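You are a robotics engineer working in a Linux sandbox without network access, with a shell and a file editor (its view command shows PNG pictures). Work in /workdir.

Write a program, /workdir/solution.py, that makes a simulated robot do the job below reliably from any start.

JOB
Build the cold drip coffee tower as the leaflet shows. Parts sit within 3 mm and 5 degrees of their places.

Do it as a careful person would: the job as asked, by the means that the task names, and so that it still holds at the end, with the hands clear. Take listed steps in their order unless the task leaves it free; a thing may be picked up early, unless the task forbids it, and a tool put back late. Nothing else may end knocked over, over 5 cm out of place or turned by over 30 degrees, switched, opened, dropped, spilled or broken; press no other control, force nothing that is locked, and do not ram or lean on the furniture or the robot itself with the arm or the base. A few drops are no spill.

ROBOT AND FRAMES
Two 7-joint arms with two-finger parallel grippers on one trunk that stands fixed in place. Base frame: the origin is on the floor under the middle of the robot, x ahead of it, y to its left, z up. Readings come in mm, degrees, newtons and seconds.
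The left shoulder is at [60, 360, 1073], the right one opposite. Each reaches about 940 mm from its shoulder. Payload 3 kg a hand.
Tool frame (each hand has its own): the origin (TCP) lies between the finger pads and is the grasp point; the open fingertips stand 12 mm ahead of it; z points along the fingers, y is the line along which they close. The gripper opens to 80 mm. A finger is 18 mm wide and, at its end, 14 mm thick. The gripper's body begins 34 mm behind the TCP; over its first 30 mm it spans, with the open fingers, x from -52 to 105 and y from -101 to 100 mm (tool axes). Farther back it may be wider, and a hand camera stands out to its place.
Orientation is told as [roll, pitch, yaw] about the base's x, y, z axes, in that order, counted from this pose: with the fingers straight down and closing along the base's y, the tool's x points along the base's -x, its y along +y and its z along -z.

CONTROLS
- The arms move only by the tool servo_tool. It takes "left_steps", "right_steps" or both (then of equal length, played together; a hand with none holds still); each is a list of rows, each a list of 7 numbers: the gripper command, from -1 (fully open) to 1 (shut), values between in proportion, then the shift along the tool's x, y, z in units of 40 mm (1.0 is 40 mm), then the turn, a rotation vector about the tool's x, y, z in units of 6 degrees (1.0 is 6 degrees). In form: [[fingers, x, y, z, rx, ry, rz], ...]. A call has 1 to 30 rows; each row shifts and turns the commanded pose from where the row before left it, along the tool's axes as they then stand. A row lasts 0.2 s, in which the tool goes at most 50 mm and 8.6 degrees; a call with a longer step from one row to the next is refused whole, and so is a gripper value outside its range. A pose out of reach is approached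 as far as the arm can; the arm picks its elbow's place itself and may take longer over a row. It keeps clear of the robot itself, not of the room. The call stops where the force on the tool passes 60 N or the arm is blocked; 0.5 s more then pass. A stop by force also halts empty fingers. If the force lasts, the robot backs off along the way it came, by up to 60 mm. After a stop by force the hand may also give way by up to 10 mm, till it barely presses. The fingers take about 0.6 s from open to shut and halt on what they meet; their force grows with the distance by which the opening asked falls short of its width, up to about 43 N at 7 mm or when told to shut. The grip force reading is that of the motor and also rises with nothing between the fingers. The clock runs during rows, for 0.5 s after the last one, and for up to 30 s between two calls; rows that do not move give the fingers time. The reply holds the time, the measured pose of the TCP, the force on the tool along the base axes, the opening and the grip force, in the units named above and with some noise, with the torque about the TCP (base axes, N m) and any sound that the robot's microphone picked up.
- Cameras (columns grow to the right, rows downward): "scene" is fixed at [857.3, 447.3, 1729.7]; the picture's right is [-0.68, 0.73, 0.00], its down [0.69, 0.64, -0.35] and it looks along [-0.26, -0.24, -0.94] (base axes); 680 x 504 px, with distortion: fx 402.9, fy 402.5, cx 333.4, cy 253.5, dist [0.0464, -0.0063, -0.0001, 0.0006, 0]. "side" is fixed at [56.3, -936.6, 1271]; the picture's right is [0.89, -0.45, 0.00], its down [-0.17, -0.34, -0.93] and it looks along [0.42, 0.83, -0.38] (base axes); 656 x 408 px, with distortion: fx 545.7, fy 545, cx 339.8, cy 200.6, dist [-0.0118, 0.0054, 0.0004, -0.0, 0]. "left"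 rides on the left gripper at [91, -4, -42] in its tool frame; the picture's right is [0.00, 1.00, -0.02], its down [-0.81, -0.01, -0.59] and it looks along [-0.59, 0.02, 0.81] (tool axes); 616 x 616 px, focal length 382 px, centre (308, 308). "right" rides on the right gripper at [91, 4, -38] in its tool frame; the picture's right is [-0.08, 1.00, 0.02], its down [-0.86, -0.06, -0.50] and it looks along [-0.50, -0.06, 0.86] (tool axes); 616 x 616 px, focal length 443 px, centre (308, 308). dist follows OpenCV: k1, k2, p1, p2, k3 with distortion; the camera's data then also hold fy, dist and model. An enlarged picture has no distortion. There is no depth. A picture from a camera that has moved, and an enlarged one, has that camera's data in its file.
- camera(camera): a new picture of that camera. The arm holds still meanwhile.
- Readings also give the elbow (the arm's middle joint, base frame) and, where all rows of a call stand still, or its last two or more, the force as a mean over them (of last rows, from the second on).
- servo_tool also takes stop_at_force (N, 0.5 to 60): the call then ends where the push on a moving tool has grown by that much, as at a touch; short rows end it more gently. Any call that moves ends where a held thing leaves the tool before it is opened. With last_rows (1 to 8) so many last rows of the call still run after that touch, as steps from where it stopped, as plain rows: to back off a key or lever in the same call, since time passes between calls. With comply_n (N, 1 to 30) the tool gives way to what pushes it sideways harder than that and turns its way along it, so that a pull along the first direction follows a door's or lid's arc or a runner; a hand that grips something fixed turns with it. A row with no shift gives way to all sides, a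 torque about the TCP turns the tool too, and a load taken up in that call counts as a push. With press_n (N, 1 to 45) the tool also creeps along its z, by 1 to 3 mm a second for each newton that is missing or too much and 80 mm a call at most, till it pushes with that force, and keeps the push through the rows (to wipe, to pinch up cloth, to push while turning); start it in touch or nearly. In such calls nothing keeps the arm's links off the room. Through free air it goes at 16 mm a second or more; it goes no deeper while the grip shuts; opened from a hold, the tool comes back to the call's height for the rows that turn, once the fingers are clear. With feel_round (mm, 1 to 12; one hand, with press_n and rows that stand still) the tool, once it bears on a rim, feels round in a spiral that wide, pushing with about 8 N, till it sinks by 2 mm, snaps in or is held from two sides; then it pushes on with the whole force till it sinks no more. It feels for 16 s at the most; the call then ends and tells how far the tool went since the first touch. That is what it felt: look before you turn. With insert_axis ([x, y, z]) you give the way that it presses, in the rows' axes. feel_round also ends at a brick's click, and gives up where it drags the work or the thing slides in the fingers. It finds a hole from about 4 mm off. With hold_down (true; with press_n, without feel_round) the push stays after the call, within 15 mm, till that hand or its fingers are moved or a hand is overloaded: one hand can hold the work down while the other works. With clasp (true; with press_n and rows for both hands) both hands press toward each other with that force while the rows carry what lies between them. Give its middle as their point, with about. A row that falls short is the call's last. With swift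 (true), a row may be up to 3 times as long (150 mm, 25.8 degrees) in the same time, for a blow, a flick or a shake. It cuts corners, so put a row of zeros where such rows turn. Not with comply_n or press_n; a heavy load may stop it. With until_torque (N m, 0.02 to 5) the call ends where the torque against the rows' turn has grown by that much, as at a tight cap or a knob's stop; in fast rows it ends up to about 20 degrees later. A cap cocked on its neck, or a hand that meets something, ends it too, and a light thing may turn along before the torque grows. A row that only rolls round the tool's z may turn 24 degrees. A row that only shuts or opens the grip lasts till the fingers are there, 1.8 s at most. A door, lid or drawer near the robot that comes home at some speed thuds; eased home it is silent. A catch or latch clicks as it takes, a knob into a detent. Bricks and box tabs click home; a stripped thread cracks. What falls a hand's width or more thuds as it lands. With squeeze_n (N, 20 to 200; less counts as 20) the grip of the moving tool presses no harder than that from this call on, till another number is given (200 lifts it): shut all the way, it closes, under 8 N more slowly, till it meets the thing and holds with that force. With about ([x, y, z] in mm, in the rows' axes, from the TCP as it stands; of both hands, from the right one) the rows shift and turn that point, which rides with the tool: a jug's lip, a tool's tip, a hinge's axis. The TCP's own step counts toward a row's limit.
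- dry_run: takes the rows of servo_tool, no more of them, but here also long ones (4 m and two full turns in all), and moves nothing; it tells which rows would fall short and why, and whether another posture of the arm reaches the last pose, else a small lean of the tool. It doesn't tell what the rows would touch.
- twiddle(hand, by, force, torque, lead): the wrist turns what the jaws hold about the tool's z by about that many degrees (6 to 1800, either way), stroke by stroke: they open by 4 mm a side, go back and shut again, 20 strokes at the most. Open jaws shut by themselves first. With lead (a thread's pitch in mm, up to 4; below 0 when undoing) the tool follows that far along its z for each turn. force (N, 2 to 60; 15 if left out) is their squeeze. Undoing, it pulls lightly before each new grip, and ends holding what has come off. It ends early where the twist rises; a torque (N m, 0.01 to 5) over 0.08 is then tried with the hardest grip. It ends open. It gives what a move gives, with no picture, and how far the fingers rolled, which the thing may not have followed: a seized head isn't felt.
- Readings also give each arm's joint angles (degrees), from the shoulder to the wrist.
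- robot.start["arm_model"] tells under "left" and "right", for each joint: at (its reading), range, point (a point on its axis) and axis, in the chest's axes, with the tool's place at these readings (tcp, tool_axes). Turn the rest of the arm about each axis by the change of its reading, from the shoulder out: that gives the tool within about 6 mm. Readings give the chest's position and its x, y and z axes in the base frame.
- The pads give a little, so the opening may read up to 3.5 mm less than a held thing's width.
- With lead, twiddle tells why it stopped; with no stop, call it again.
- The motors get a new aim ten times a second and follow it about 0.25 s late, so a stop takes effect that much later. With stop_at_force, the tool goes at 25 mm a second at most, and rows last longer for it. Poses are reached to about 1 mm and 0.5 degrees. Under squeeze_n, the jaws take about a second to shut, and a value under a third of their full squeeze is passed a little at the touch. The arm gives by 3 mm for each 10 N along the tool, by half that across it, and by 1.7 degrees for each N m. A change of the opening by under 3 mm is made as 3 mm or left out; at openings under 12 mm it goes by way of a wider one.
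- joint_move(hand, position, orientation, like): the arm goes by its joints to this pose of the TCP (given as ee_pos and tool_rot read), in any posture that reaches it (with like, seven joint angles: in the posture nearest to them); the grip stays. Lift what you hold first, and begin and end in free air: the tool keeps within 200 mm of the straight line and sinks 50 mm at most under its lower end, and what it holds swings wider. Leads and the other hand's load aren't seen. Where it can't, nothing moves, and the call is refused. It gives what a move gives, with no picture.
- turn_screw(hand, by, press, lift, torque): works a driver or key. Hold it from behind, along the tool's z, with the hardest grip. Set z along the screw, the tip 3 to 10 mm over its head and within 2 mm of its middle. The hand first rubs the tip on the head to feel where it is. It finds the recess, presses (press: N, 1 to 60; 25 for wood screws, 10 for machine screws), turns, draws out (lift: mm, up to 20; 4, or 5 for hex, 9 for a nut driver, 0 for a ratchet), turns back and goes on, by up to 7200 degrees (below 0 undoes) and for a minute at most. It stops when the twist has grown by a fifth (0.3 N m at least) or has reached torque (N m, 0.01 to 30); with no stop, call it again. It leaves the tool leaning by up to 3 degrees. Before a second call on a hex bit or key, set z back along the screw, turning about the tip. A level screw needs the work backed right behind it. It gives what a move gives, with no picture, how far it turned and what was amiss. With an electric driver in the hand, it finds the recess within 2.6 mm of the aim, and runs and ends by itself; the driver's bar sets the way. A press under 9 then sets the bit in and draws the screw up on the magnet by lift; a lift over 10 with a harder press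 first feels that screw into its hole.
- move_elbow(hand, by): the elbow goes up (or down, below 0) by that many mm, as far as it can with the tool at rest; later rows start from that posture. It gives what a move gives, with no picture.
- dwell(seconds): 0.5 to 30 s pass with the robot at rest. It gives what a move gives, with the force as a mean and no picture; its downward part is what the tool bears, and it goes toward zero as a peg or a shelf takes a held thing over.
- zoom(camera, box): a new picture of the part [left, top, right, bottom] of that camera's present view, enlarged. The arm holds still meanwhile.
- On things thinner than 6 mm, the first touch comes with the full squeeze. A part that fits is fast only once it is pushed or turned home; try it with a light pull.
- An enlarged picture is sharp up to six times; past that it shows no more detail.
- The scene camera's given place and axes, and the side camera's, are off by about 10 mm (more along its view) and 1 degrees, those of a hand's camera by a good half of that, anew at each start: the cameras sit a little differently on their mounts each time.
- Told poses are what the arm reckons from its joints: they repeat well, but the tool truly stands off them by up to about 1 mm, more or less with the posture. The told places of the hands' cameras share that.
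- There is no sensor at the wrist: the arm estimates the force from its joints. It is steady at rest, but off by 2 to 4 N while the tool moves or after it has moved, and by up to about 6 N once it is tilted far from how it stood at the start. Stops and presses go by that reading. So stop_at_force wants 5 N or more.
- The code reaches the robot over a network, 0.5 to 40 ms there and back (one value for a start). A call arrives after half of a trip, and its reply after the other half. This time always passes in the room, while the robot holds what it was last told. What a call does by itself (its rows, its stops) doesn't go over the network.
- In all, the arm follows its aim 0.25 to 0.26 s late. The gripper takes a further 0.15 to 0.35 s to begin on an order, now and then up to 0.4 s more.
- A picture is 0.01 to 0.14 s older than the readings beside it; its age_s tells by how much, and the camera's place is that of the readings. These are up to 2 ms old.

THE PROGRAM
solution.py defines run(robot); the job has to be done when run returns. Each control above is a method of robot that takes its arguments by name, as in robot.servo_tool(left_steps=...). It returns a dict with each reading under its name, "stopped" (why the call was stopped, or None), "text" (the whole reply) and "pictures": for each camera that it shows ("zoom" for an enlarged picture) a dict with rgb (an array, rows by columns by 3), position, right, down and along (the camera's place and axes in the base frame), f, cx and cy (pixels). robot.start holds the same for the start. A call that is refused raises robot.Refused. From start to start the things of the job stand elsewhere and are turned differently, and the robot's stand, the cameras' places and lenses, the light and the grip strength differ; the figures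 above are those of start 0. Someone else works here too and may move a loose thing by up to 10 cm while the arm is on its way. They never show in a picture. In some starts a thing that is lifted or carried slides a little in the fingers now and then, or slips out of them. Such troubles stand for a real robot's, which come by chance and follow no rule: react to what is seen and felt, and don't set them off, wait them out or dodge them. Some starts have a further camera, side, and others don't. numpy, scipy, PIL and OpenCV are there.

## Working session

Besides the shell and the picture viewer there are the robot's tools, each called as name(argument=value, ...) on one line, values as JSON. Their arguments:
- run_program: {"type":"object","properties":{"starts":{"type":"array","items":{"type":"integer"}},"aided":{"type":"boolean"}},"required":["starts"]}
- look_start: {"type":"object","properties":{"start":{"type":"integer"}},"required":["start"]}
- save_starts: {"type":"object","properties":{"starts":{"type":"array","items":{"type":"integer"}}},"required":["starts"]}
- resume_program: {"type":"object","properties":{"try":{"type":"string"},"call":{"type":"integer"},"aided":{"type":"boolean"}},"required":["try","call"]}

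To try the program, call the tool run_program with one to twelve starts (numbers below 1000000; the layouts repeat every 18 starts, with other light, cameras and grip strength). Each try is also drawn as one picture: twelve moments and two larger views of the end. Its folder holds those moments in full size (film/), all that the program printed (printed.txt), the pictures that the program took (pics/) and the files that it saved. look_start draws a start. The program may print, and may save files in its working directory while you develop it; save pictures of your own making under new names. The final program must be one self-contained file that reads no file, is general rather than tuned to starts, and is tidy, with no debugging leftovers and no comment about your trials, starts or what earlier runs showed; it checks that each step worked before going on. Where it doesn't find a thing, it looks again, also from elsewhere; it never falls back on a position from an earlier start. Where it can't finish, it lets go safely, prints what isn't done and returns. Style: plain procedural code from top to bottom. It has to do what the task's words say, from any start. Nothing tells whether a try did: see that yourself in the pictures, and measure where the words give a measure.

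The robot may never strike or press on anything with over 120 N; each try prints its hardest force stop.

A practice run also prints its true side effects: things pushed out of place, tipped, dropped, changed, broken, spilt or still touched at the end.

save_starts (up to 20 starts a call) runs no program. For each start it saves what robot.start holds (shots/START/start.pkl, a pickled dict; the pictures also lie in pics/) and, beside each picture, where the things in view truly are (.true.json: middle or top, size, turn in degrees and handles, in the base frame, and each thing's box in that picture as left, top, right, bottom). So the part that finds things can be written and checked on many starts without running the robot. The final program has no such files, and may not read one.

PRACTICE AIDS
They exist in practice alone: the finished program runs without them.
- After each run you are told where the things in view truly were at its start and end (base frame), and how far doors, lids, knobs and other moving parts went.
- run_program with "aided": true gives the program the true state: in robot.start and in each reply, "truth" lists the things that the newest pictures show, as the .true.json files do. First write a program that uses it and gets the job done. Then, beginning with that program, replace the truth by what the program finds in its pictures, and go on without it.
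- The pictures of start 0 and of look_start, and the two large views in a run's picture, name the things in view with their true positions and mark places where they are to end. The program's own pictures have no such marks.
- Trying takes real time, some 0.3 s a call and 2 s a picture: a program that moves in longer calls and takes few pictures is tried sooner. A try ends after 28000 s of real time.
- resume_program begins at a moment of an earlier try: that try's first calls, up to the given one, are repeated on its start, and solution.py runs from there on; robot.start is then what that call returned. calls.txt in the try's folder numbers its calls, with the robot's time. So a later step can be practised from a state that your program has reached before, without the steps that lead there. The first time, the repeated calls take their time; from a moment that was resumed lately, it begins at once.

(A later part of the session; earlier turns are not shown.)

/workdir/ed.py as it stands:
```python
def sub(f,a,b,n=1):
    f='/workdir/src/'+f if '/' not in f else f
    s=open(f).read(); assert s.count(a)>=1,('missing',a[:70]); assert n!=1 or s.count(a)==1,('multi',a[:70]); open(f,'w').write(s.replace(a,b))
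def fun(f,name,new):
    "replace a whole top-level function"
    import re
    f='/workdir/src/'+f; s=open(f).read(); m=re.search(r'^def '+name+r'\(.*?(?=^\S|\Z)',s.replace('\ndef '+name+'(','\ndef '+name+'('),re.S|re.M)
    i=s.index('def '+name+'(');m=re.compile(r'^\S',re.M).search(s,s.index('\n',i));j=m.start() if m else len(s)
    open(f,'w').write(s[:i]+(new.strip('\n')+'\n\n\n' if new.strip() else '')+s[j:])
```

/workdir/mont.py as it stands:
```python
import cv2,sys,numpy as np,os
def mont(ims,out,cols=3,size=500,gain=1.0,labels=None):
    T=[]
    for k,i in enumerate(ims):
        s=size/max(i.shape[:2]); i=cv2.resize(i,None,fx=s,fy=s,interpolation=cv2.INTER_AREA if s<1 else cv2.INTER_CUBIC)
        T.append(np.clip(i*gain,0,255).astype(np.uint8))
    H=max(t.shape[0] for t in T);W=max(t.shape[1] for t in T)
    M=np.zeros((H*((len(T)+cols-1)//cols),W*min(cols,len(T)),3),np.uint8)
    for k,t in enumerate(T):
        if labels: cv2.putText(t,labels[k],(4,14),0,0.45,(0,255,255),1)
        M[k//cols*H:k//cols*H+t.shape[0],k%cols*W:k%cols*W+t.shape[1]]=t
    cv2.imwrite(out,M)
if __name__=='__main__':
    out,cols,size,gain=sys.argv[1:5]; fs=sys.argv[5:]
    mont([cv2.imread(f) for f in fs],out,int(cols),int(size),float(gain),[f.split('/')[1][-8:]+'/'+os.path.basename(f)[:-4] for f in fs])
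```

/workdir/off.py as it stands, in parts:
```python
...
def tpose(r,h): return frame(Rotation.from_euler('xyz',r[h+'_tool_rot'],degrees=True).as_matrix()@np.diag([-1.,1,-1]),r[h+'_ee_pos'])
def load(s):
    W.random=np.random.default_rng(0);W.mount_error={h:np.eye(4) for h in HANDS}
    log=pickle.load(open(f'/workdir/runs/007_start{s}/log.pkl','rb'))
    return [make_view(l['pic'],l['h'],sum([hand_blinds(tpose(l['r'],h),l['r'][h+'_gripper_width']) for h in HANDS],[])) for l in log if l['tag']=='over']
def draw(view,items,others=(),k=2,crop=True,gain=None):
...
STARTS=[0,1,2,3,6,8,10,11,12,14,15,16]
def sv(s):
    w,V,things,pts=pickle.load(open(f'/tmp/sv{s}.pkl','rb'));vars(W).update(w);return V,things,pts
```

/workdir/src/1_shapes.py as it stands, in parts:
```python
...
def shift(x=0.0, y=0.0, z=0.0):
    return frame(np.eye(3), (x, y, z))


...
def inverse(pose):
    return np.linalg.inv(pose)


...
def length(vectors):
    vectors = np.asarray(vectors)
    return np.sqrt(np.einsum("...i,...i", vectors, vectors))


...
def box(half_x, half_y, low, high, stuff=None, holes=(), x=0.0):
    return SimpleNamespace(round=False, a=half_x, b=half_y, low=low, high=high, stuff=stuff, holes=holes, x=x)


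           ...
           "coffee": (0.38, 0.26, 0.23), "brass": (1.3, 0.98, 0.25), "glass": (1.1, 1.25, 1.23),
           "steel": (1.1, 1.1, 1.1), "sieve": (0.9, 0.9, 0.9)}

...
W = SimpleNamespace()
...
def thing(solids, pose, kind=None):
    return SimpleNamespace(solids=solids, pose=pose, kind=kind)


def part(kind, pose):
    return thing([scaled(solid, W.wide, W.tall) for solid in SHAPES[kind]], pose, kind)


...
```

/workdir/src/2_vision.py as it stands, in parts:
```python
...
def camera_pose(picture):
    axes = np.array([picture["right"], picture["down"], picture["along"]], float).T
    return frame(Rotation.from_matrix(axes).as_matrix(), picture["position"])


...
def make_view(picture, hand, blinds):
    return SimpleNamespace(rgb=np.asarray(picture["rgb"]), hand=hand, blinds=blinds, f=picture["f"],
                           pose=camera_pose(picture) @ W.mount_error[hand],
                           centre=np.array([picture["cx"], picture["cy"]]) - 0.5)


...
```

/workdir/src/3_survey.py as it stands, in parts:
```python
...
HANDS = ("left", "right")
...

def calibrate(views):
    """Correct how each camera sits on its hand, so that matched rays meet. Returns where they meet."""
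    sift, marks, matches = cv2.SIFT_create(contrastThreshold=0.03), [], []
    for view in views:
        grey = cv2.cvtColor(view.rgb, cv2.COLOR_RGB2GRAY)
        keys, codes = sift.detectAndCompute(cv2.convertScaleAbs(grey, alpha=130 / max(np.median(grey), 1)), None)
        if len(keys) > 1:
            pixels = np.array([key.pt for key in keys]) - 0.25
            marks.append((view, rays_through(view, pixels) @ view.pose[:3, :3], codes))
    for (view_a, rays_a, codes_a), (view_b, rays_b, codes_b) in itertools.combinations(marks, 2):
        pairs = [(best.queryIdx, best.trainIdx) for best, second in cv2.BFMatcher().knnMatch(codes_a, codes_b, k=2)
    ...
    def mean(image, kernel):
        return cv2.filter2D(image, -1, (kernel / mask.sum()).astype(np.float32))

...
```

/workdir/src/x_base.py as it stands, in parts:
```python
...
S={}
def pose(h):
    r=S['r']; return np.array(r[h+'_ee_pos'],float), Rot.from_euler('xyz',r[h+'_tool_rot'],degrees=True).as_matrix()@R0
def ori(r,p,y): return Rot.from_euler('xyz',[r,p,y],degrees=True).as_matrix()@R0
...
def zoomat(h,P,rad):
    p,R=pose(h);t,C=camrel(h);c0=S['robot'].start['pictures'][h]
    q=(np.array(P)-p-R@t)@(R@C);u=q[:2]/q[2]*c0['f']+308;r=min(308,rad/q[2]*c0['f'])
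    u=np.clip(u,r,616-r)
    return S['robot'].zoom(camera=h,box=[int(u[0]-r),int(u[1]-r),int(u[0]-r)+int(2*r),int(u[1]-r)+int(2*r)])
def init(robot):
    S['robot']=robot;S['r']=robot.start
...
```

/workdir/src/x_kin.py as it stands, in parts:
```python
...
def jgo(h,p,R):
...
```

View /workdir/v/a.jpg

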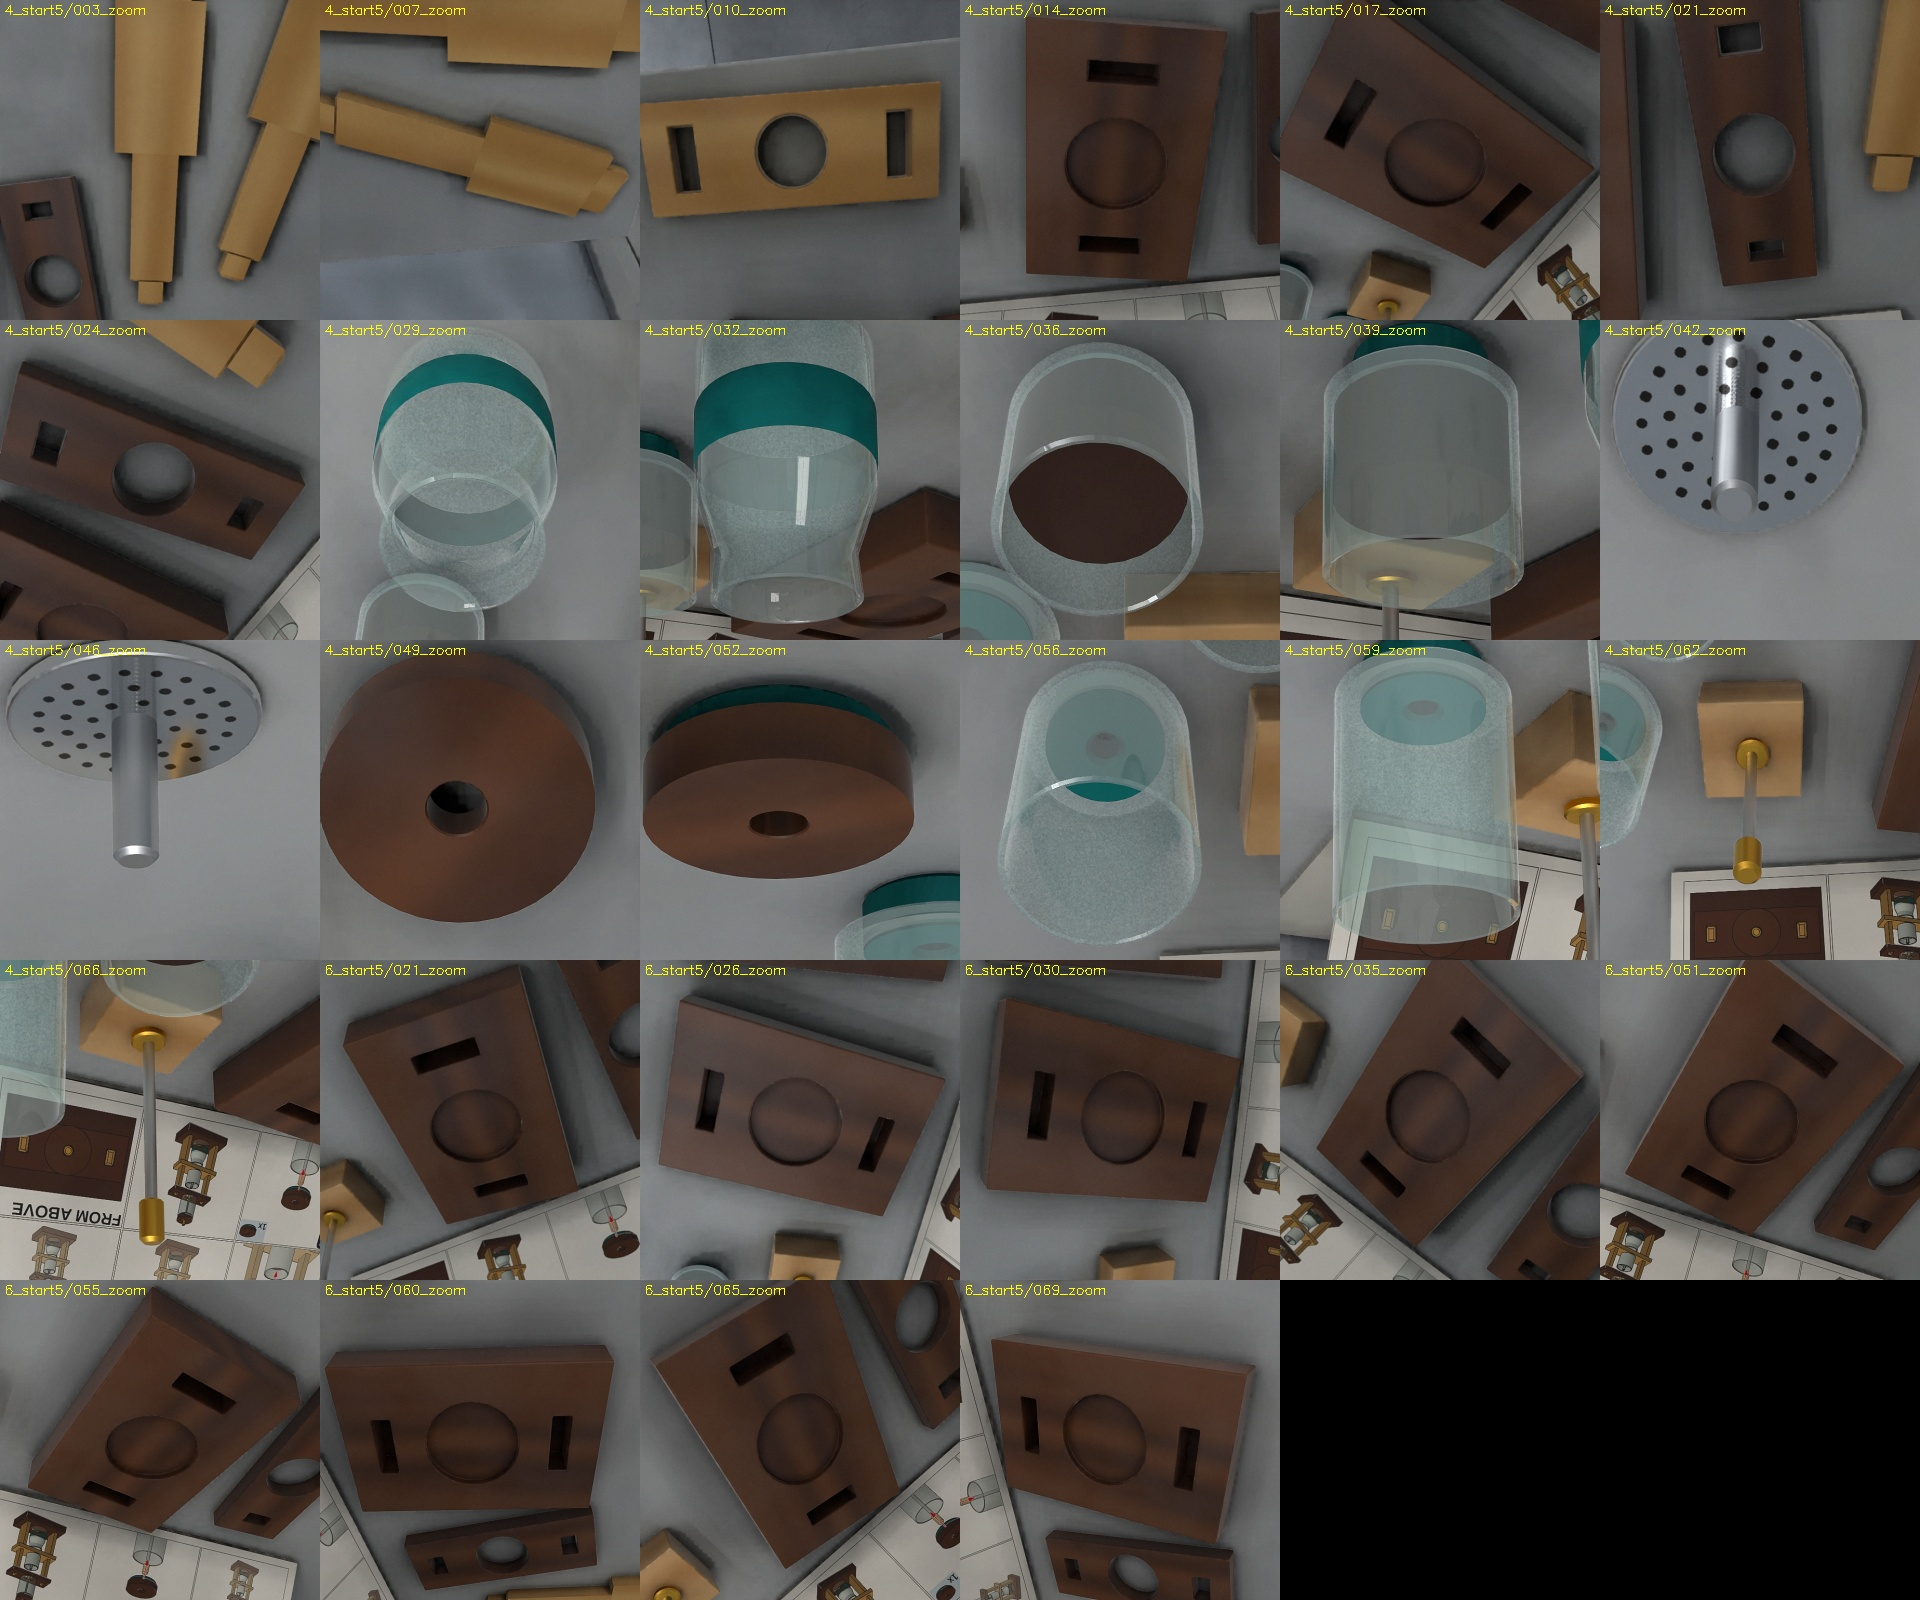

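```bash
cd /workdir && cat src/x_base.py src/x_kin.py > solution.py && cat >> solution.py <<'EOF'
def run(robot):
    init(robot)
    log=[]
    def shot(h,tag,P=None,rad=None):
        c=robot.camera(camera=h)['pictures'][h] if P is None else zoomat(h,P,rad)['pictures']['zoom']
        log.append(dict(h=h,tag=tag,r={k:v for k,v in S['r'].items() if k not in('pictures','truth')},pic=c))
    def grip(g):
        S['r']=robot.servo_tool(left_steps=[[g,0,0,0,0,0,0]]*3,right_steps=[[g,0,0,0,0,0,0]]*3);print(g,S['r']['left_gripper_width'],S['r']['right_gripper_width'])
    z=(pose('left')[0][2]+pose('right')[0][2])/2+90
    jgo('right',[400,-360,z],ori(0,0,0))
    for h,sg,y0 in(('left',1,130),('right',-1,30)):
        for x,y,dz,roll,pitch,yaw in [(540,250,0,0,5,15),(690,250,-20,5,14,0),(670,230,-30,15,0,-65),(540,20,0,0,-18,0),(620,30,-20,0,12,0),(620,-60,-30,-20,0,55)]:
            if jgo(h,[x,y0+sg*y,z+dz],ori(sg*roll,pitch,sg*yaw)): shot(h,'over')
        jgo(h,[400,sg*360,z],ori(0,0,0))
    z-=120
    jgo('left',[560,200,z],ori(0,0,0));jgo('right',[560,-150,z],ori(0,0,0))
    for g in (0,.5,1,0):
        grip(g)
        if g==.5: continue
        for h in('left','right'): shot(h,'own',pose(h)[0],45)
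    P=np.array([520,60,z])
    jgo('right',[520,-200,z+60],ori(0,-50,90))
    for yaw in (0,45,90,-90):
        jgo('left',P,ori(0,0,yaw));shot('right','other',P+[0,0,15],55)
    shot('right','other',P+[0,0,70],130)
    print(S['r']['text'])
    pickle.dump(log,open('log.pkl','wb'))
EOF
```

```text
(no output)
```

run_program(starts=[5])

```text
start 5: the program ran to its end; ended at 80 s after 69 calls; force stops 0; side effects: none; picture: runs/008_start5/film.png
truly, at the start (base frame, mm): tower base middle [804.0, 32.0, 770.0], turned 172.0 degrees; tower upright middle [696.0, 262.0, 761.0], turned -6.0 degrees; tower upright middle [684.0, 370.0, 761.0], turned -21.0 degrees; pale shelf middle [595.0, 37.0, 762.0], turned -90.0 degrees; dark shelf middle [799.0, 165.0, 762.0], turned -177.0 degrees; glass carafe middle [635.0, -130.0, 804.0], turned -136.0 degrees; grounds glass middle [736.0, -156.0, 790.0], turned -89.0 degrees; shower screen middle [594.0, -268.0, 770.0], turned 104.0 degrees; water tank middle [817.0, -210.0, 805.0], turned 63.0 degrees; drip valve middle [832.0, -122.0, 833.0], turned -146.0 degrees; tank lid middle [747.0, -305.0, 765.0], turned 142.0 degrees; valve holder middle [832.0, -122.0, 770.0], turned -91.0 degrees; door lever middle [349.0, 619.0, 1097.0], turned to -0.0 degrees (shut 0.0, open 40.0); knock rod middle [685.0, -546.0, 809.0], turned -122.0 degrees
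truly, at the end (base frame, mm): tower base middle [804.0, 32.0, 770.0], turned 172.0 degrees; tower upright middle [696.0, 262.0, 761.0], turned -6.0 degrees; tower upright middle [684.0, 370.0, 761.0], turned -21.0 degrees; pale shelf middle [595.0, 37.0, 762.0], turned -90.0 degrees; dark shelf middle [799.0, 165.0, 762.0], turned -177.0 degrees; glass carafe middle [635.0, -130.0, 804.0], turned -136.0 degrees; grounds glass middle [736.0, -156.0, 790.0], turned -89.0 degrees; shower screen middle [594.0, -268.0, 770.0], turned 104.0 degrees; water tank middle [817.0, -210.0, 805.0], turned 63.0 degrees; drip valve middle [832.0, -122.0, 833.0], turned -146.0 degrees; tank lid middle [747.0, -305.0, 765.0], turned 142.0 degrees; valve holder middle [832.0, -122.0, 770.0], turned -91.0 degrees
truly, parts that move: door lever turns from 0 (shut) to 40 (open) degrees: -0 at the start, -0 to -0 on the way, -0 at the end; door turns from 0 (shut) to 100 (open) degrees: 0 at the start, 0 to 0 on the way, 0 at the end
.  4. -0. -0.  0.  0.] t 2.1 [0.  0.3 0. ] [0.3 0.2 0.2]
l [ 540.  150. 1112.] dq [-2. -0.  2.  0.  1. -0. -1.] t 2.8 [-0.8 -0.1 -0.4] [-0.6  0.1 -0.1]
l [ 620.  160. 1092.] dq [-0. -0.  0.  0. -0.  0. -0.] t 1.8 [-0.3 -0.3 -0.6] [-0.4 -0.1 -0.5]
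l [ 620.   70. 1082.] dq [ 1. -0. -1.  0.  0. -0. -0.] t 2.2 [ 0.   0.4 -0.3] [-0.2  0.1 -0.3]
l [ 400.  360. 1112.] dq [ 1. -0. -1. -0. -0.  0.  0.] t 2.6 [-0.6  0.4 -0.4] [-0.4  0.3 -0.3]
r [ 540. -220. 1112.] dq [-1. -0.  1.  0.  0. -0. -0.] t 2.4 [-0.4 -0.8 -0.1] [-0.5 -0.8 -0.3]
r [ 690. -220. 1092.] dq [-2. -0.  3.  1. -1. -0.  1.] t 2.1 [-0.6 -1.3 -0.5] [-0.8 -1.3 -0.1]
r [ 670. -200. 1082.] dq [-2. -0.  2.  0. -0. -0.  0.] t 2.7 [ 0.   0.3 -0.6] [ 0.1  0.2 -0.5]
r [ 540.   10. 1112.] dq [-1.  0.  1.  0.  0. -0. -0.] t 2.8 [ 0.4  0.3 -0.6] [ 0.3  0.3 -0.7]
r [ 620.    0. 1092.] dq [-1. -0.  1.  0. -0. -0.  0.] t 1.9 [ 0.3 -0.6 -0.3] [ 0.  -0.7 -0.2]
r [ 620.   90. 1082.] dq [-1.  0.  1. -0. -1.  0.  0.] t 2.2 [ 0.4  0.3 -0.6] [ 0.6  0.1 -0.5]
r [ 400. -360. 1112.] dq [-1.  0.  1. -0.  0. -0. -0.] t 2.9 [ 0.1 -0.3  0.2] [ 0.1  0.2 -0.3]
l [560. 200. 992.] dq [-1.  0.  1. -0. -0.  0.  0.] t 2.1 [ 0.3 -0.7  0. ] [ 0.2 -0.3  0.2]
r [ 560. -150.  992.] dq [-3.  0.  3. -0. -0.  0.  0.] t 2.1 [0.  0.5 0. ] [0.  0.4 0. ]
0 40.2 40.2
0.5 19.9 19.9
1 0.0 0.0
0 40.2 40.2
r [ 520. -200. 1052.] dq [-0.  0.  0. -0. -0.  0.  0.] t 4.2 [ 0.4 -0.3 -0.3] [ 0.4 -0.3 -0.4]
l [520.  60. 992.] dq [-2.  0.  2. -0. -0.  0.  0.] t 1.8 [0.3 0.8 0.1] [0.2 0.8 0.1]
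l [520.  60. 992.] dq [-2. -0.  2.  0. -0. -0.  0.] t 2.6 [-0.5  0.6 -0.1] [-0.5  0.7 -0.1]
unreachable left [520.   60.  991.8]
l [520.  60. 992.] dq [-2. -0.  2. -0. -0.  0.  0.] t 4.0 [-0.1  0.1  0.4] [-0.1  0.1  0.4]
clock: 80.3
left_ee_pos: [519.9, 60.1, 992.2]
left_tool_rot: [-0.1, -0.2, -89.7]
left_ft_force: [0.5, -2.4, -0.2]
left_mean force: [0.55, -2.34, -0.25]
left_torque: [0.35, 0.06, -0.13]
left_gripper_width: 40.2
left_gripper_force: 0.1
left_joint angles: [18.6, 5.6, 14.7, 124.0, -1.6, 50.5, -55.5]
left_elbow: [157.9, 305.1, 1379.9]
right_ee_pos: [520.4, -200.0, 1051.3]
right_tool_rot: [0.2, -49.7, 90.0]
right_ft_force: [-1.6, 1.5, -1.2]
right_mean force: [-1.54, 1.56, -1.14]
right_torque: [-0.1, 0.07, -0.27]
right_gripper_width: 40.2
right_gripper_force: 0.0
right_joint angles: [18.5, -8.5, -13.5, 137.7, 57.0, 61.5, -118.8]
right_elbow: [97.1, -368.1, 1396.9]
chest position: [-0.1, -0.1, 1073.2]
chest axes: [[1.0, 0.0, 0.0], [0.0, 1.0, 0.0], [0.0, 0.0, 1.0]]
```

```bash
cd /workdir && python3 mont.py v/a.jpg 4 480 1.6 runs/008_start5/pics/*_zoom.png
```

```text
(no output)
```

View /workdir/v/a.jpg

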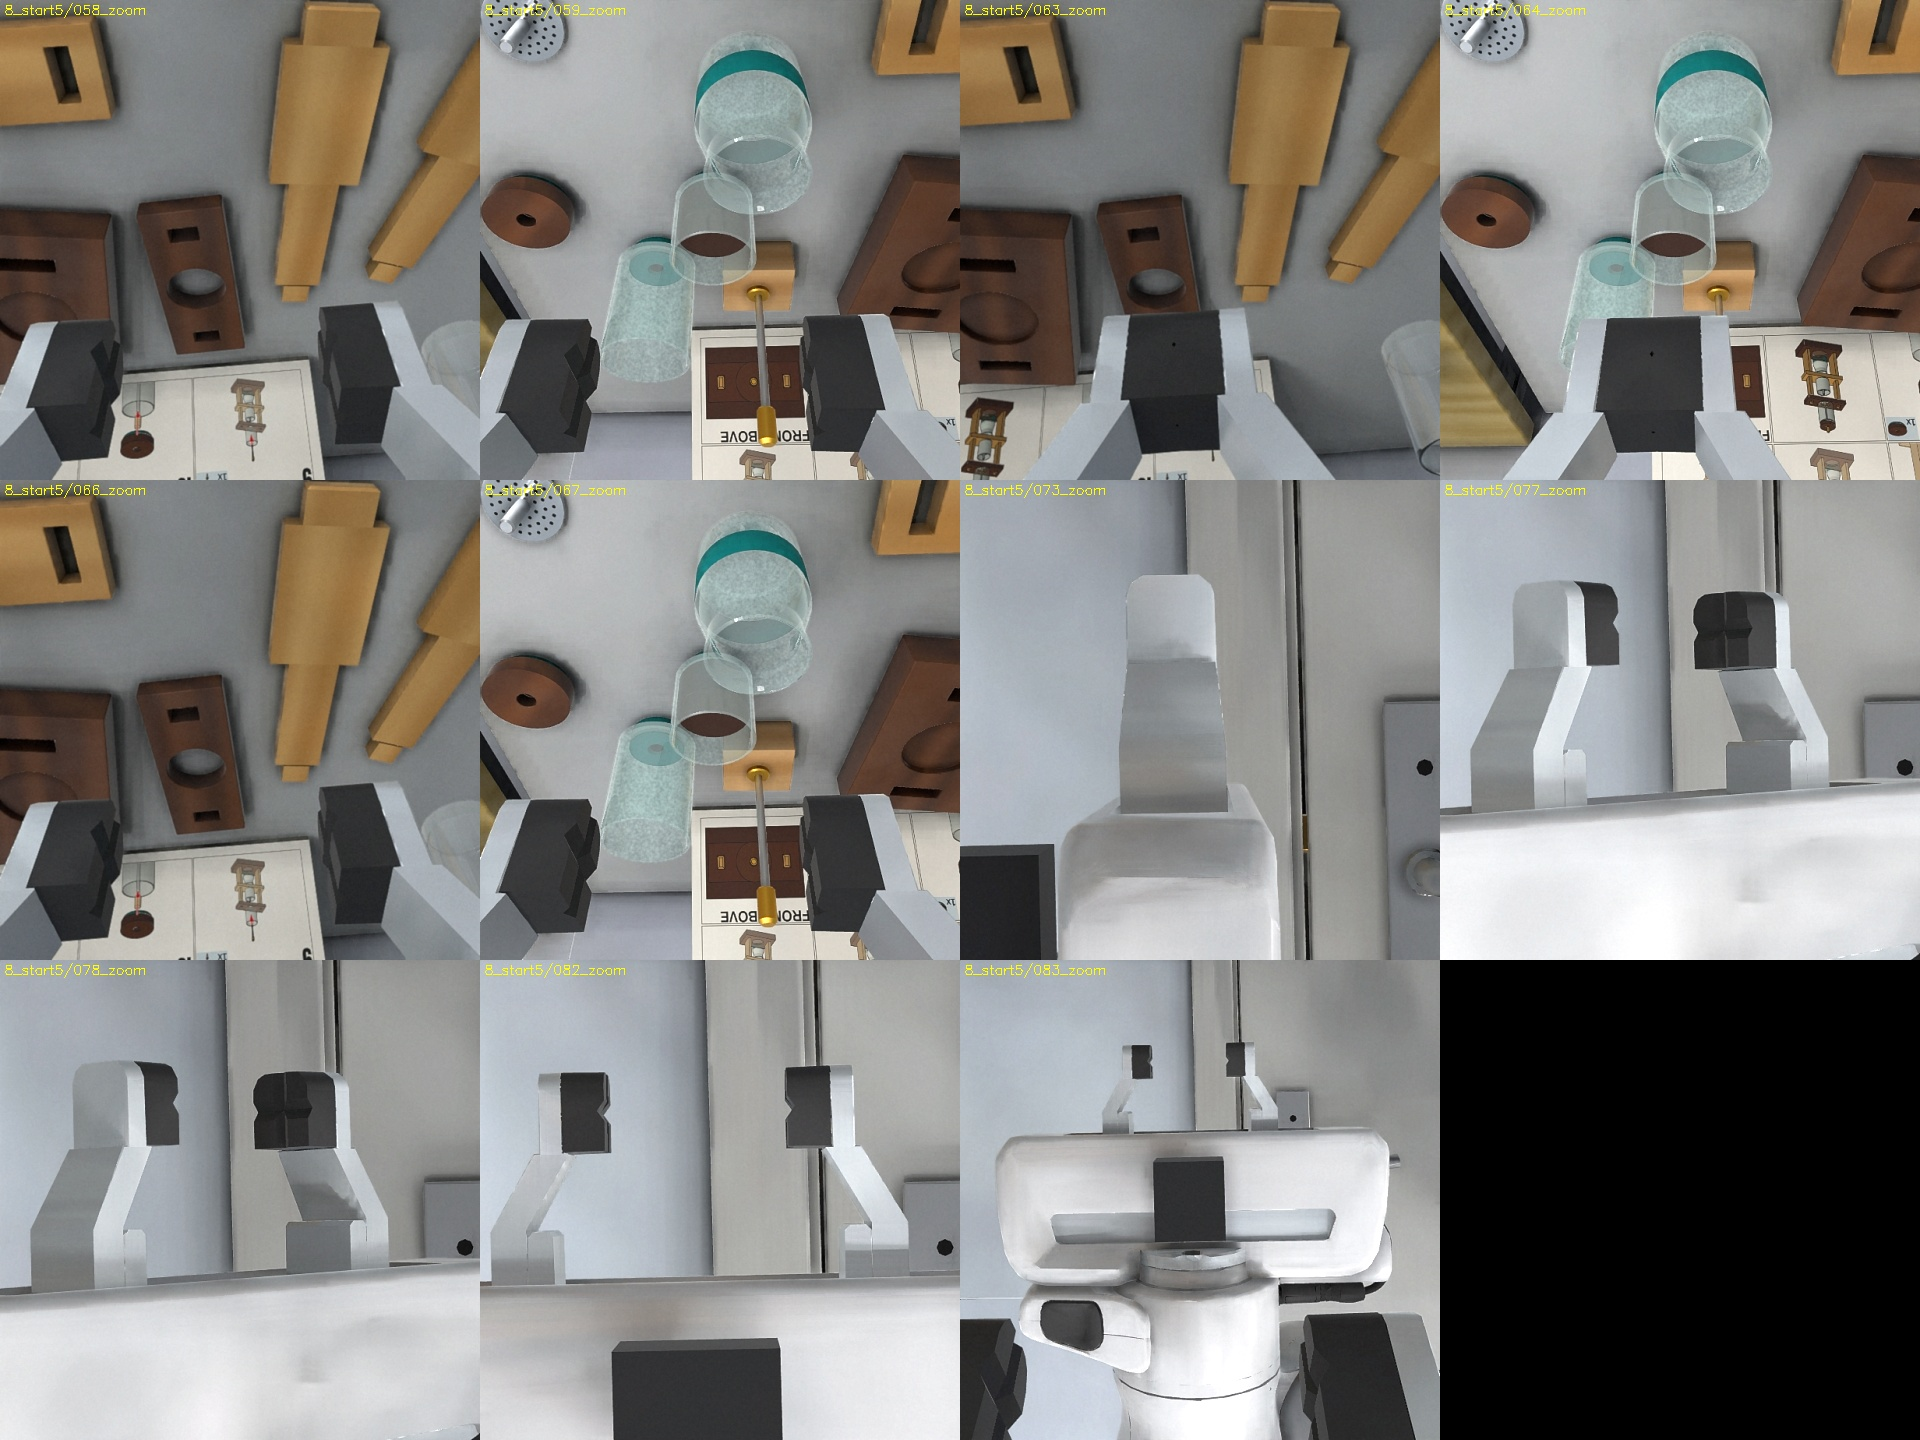

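```bash
cd /workdir
cat > /tmp/e.py <<'EOF'
import sys;sys.path.insert(0,'/workdir')
from ed import *
sub('1_shapes.py','''"steel": (1.1, 1.1, 1.1), "sieve": (0.9, 0.9, 0.9)}''','''"steel": (1.1, 1.1, 1.1), "sieve": (0.9, 0.9, 0.9), "pad": (0.3, 0.3, 0.3), "finger": (1.05, 1.05, 1.05)}''')
sub('3_survey.py','''def calibrate(views):
    """Correct how each camera sits on its hand, so that matched rays meet. Returns where they meet."""
''','''def sight_fingers(picture, hand, tool, opening):
    """Shift a camera on its mount so that it sees its own finger pads where they are. Returns that place."""
    view = make_view(picture, hand, [])
    view.pose = inverse(tool) @ view.pose
    W.white[hand] = np.full(3, np.median(view.rgb))
    tips = [thing([box(8.75, half, -6.1, 10.0, stuff)], shift(y=side * (opening / 2 + middle)))
            for side in (-1, 1) for half, middle, stuff in ((4.75, 4.75, "pad"), (2.5, 12.0, "finger"))]
    pads = shift(8.75, 0, 3)
    result = fit([view], tips, [], [6, 6, 6, 0.4, 0.4, 0.4], pads)
    if result.share > 0.3:
        W.mount_error[hand] = inverse(view.pose) @ shift(*-result.change[:3]) @ view.pose
    W.dbg = result, view
    return inverse(view.pose) @ pads


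def calibrate(views):
    """Correct how each camera sits on its hand, so that matched rays meet. Returns where they meet."""
''')
EOF
python3 /tmp/e.py
cat > t2.py <<'EOF'
from off import *
D=[];ims=[]
for s in STARTS+[5]:
    f=f'runs/007_start{s}/log.pkl' if s!=5 else 'runs/008_start5/log.pkl'
    log=pickle.load(open(f,'rb'))
    if s==5:
        W.mount_error={h:np.eye(4) for h in HANDS};calibrate([make_view(l['pic'],l['h'],[]) for l in log if l['tag']=='over'])
    else: sv(s)
    E=dict(W.mount_error)
    for h in HANDS:
        o=[]
        for l in [l for l in log if l['h']==h and l['tag'] in('over','own') and l['r'][h+'_gripper_width']>5][-4:]:
            W.mount_error={h:np.eye(4) for h in HANDS}
            T=tpose(l['r'],h);p=sight_fingers(l['pic'],h,T,l['r'][h+'_gripper_width'])
            M=inverse(T)@camera_pose(l['pic'])
            d=(M@E[h]@inverse(W.mount_error[h])@p)[:3,3]-(8.75,0,3);o.append([*d,W.dbg[0].share,length(W.dbg[0].doubt[:3])])
        print(s,h,np.median(o,0).round(2),np.std(o,0)[:3].round(2));D.append(np.median(o,0))
        if s in(0,1,5): ims.append(draw(W.dbg[1],W.dbg[0].items))
print(np.median(D,0),np.mean(D,0),np.std(D,0));mont(ims,'v/a.jpg',3,600)
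EOF
python3 t2.py
```

```text
0 left [-1.05  0.33  1.76  0.81  0.26] [0.07 0.15 0.07]
0 right [-1.91  0.79 -9.    0.39  0.56] [4.47 0.51 5.4 ]
1 left [-8.64  4.72  7.63  0.49  0.77] [2.44 1.28 1.16]
1 right [-0.37  1.7   0.69  0.77  0.4 ] [0.04 0.11 0.2 ]
2 left [-0.12  0.19  2.06  0.74  0.35] [0.1  0.08 0.1 ]
2 right [0.33 0.1  1.75 0.81 0.27] [0.1  0.13 0.11]
3 left [-1.38  0.43  1.81  0.83  0.26] [0.07 0.16 0.17]
3 right [-1.12  0.61  0.46  0.75  0.38] [0.15 0.11 0.28]
6 left [-0.46 -0.45  0.96  0.77  0.31] [0.21 0.07 0.08]
6 right [-1.94  1.35 -0.35  0.8   0.28] [0.17 0.18 0.17]
8 left [-0.05  0.58  1.45  0.8   0.26] [0.11 0.17 0.09]
8 right [-5.09 -0.72  1.92  0.58  0.36] [6.67 4.26 5.83]
10 left [ 0.22 -0.61  0.95  0.78  0.34] [0.05 0.1  0.11]
10 right [ 0.77 -1.45  2.92  0.82  0.27] [0.26 0.11 0.17]
11 left [ 0.29 -0.13  0.89  0.67  0.44] [0.67 0.46 0.39]
11 right [ 0.9  -0.18  1.17  0.68  0.35] [0.12 0.13 0.45]
12 left [ 0.09 -0.6   1.27  0.66  0.4 ] [1.15 0.7  1.57]
12 right [ 1.37 -1.87  3.79  0.75  0.28] [0.19 0.16 0.06]
14 left [-2.91 -0.25  2.23  0.8   0.24] [0.07 0.1  0.08]
14 right [-4.08  0.24  2.8   0.77  0.35] [0.21 0.11 0.17]
15 left [-0.18 -0.35  0.87  0.76  0.31] [0.11 0.21 0.07]
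15 right [2.33 0.44 3.4  0.73 0.28] [0.16 0.13 0.1 ]
16 left [1.46 0.87 2.08 0.76 0.36] [0.12 0.06 0.1 ]
16 right [ 1.73  1.04 -0.32  0.77  0.3 ] [0.08 0.18 0.17]
5 left [-0.95 -0.69  2.1   0.75  0.25] [0.1  0.32 0.64]
5 right [-1.   -0.    1.29  0.76  0.24] [0.19 0.24 0.09]
[-0.27424197  0.14853199  1.59955832  0.76012783  0.31185063] [-0.83671798  0.235073    1.40729102  0.73142095  0.34160426] [2.28292626 1.19394427 2.57312881 0.10055133 0.11031006]
```

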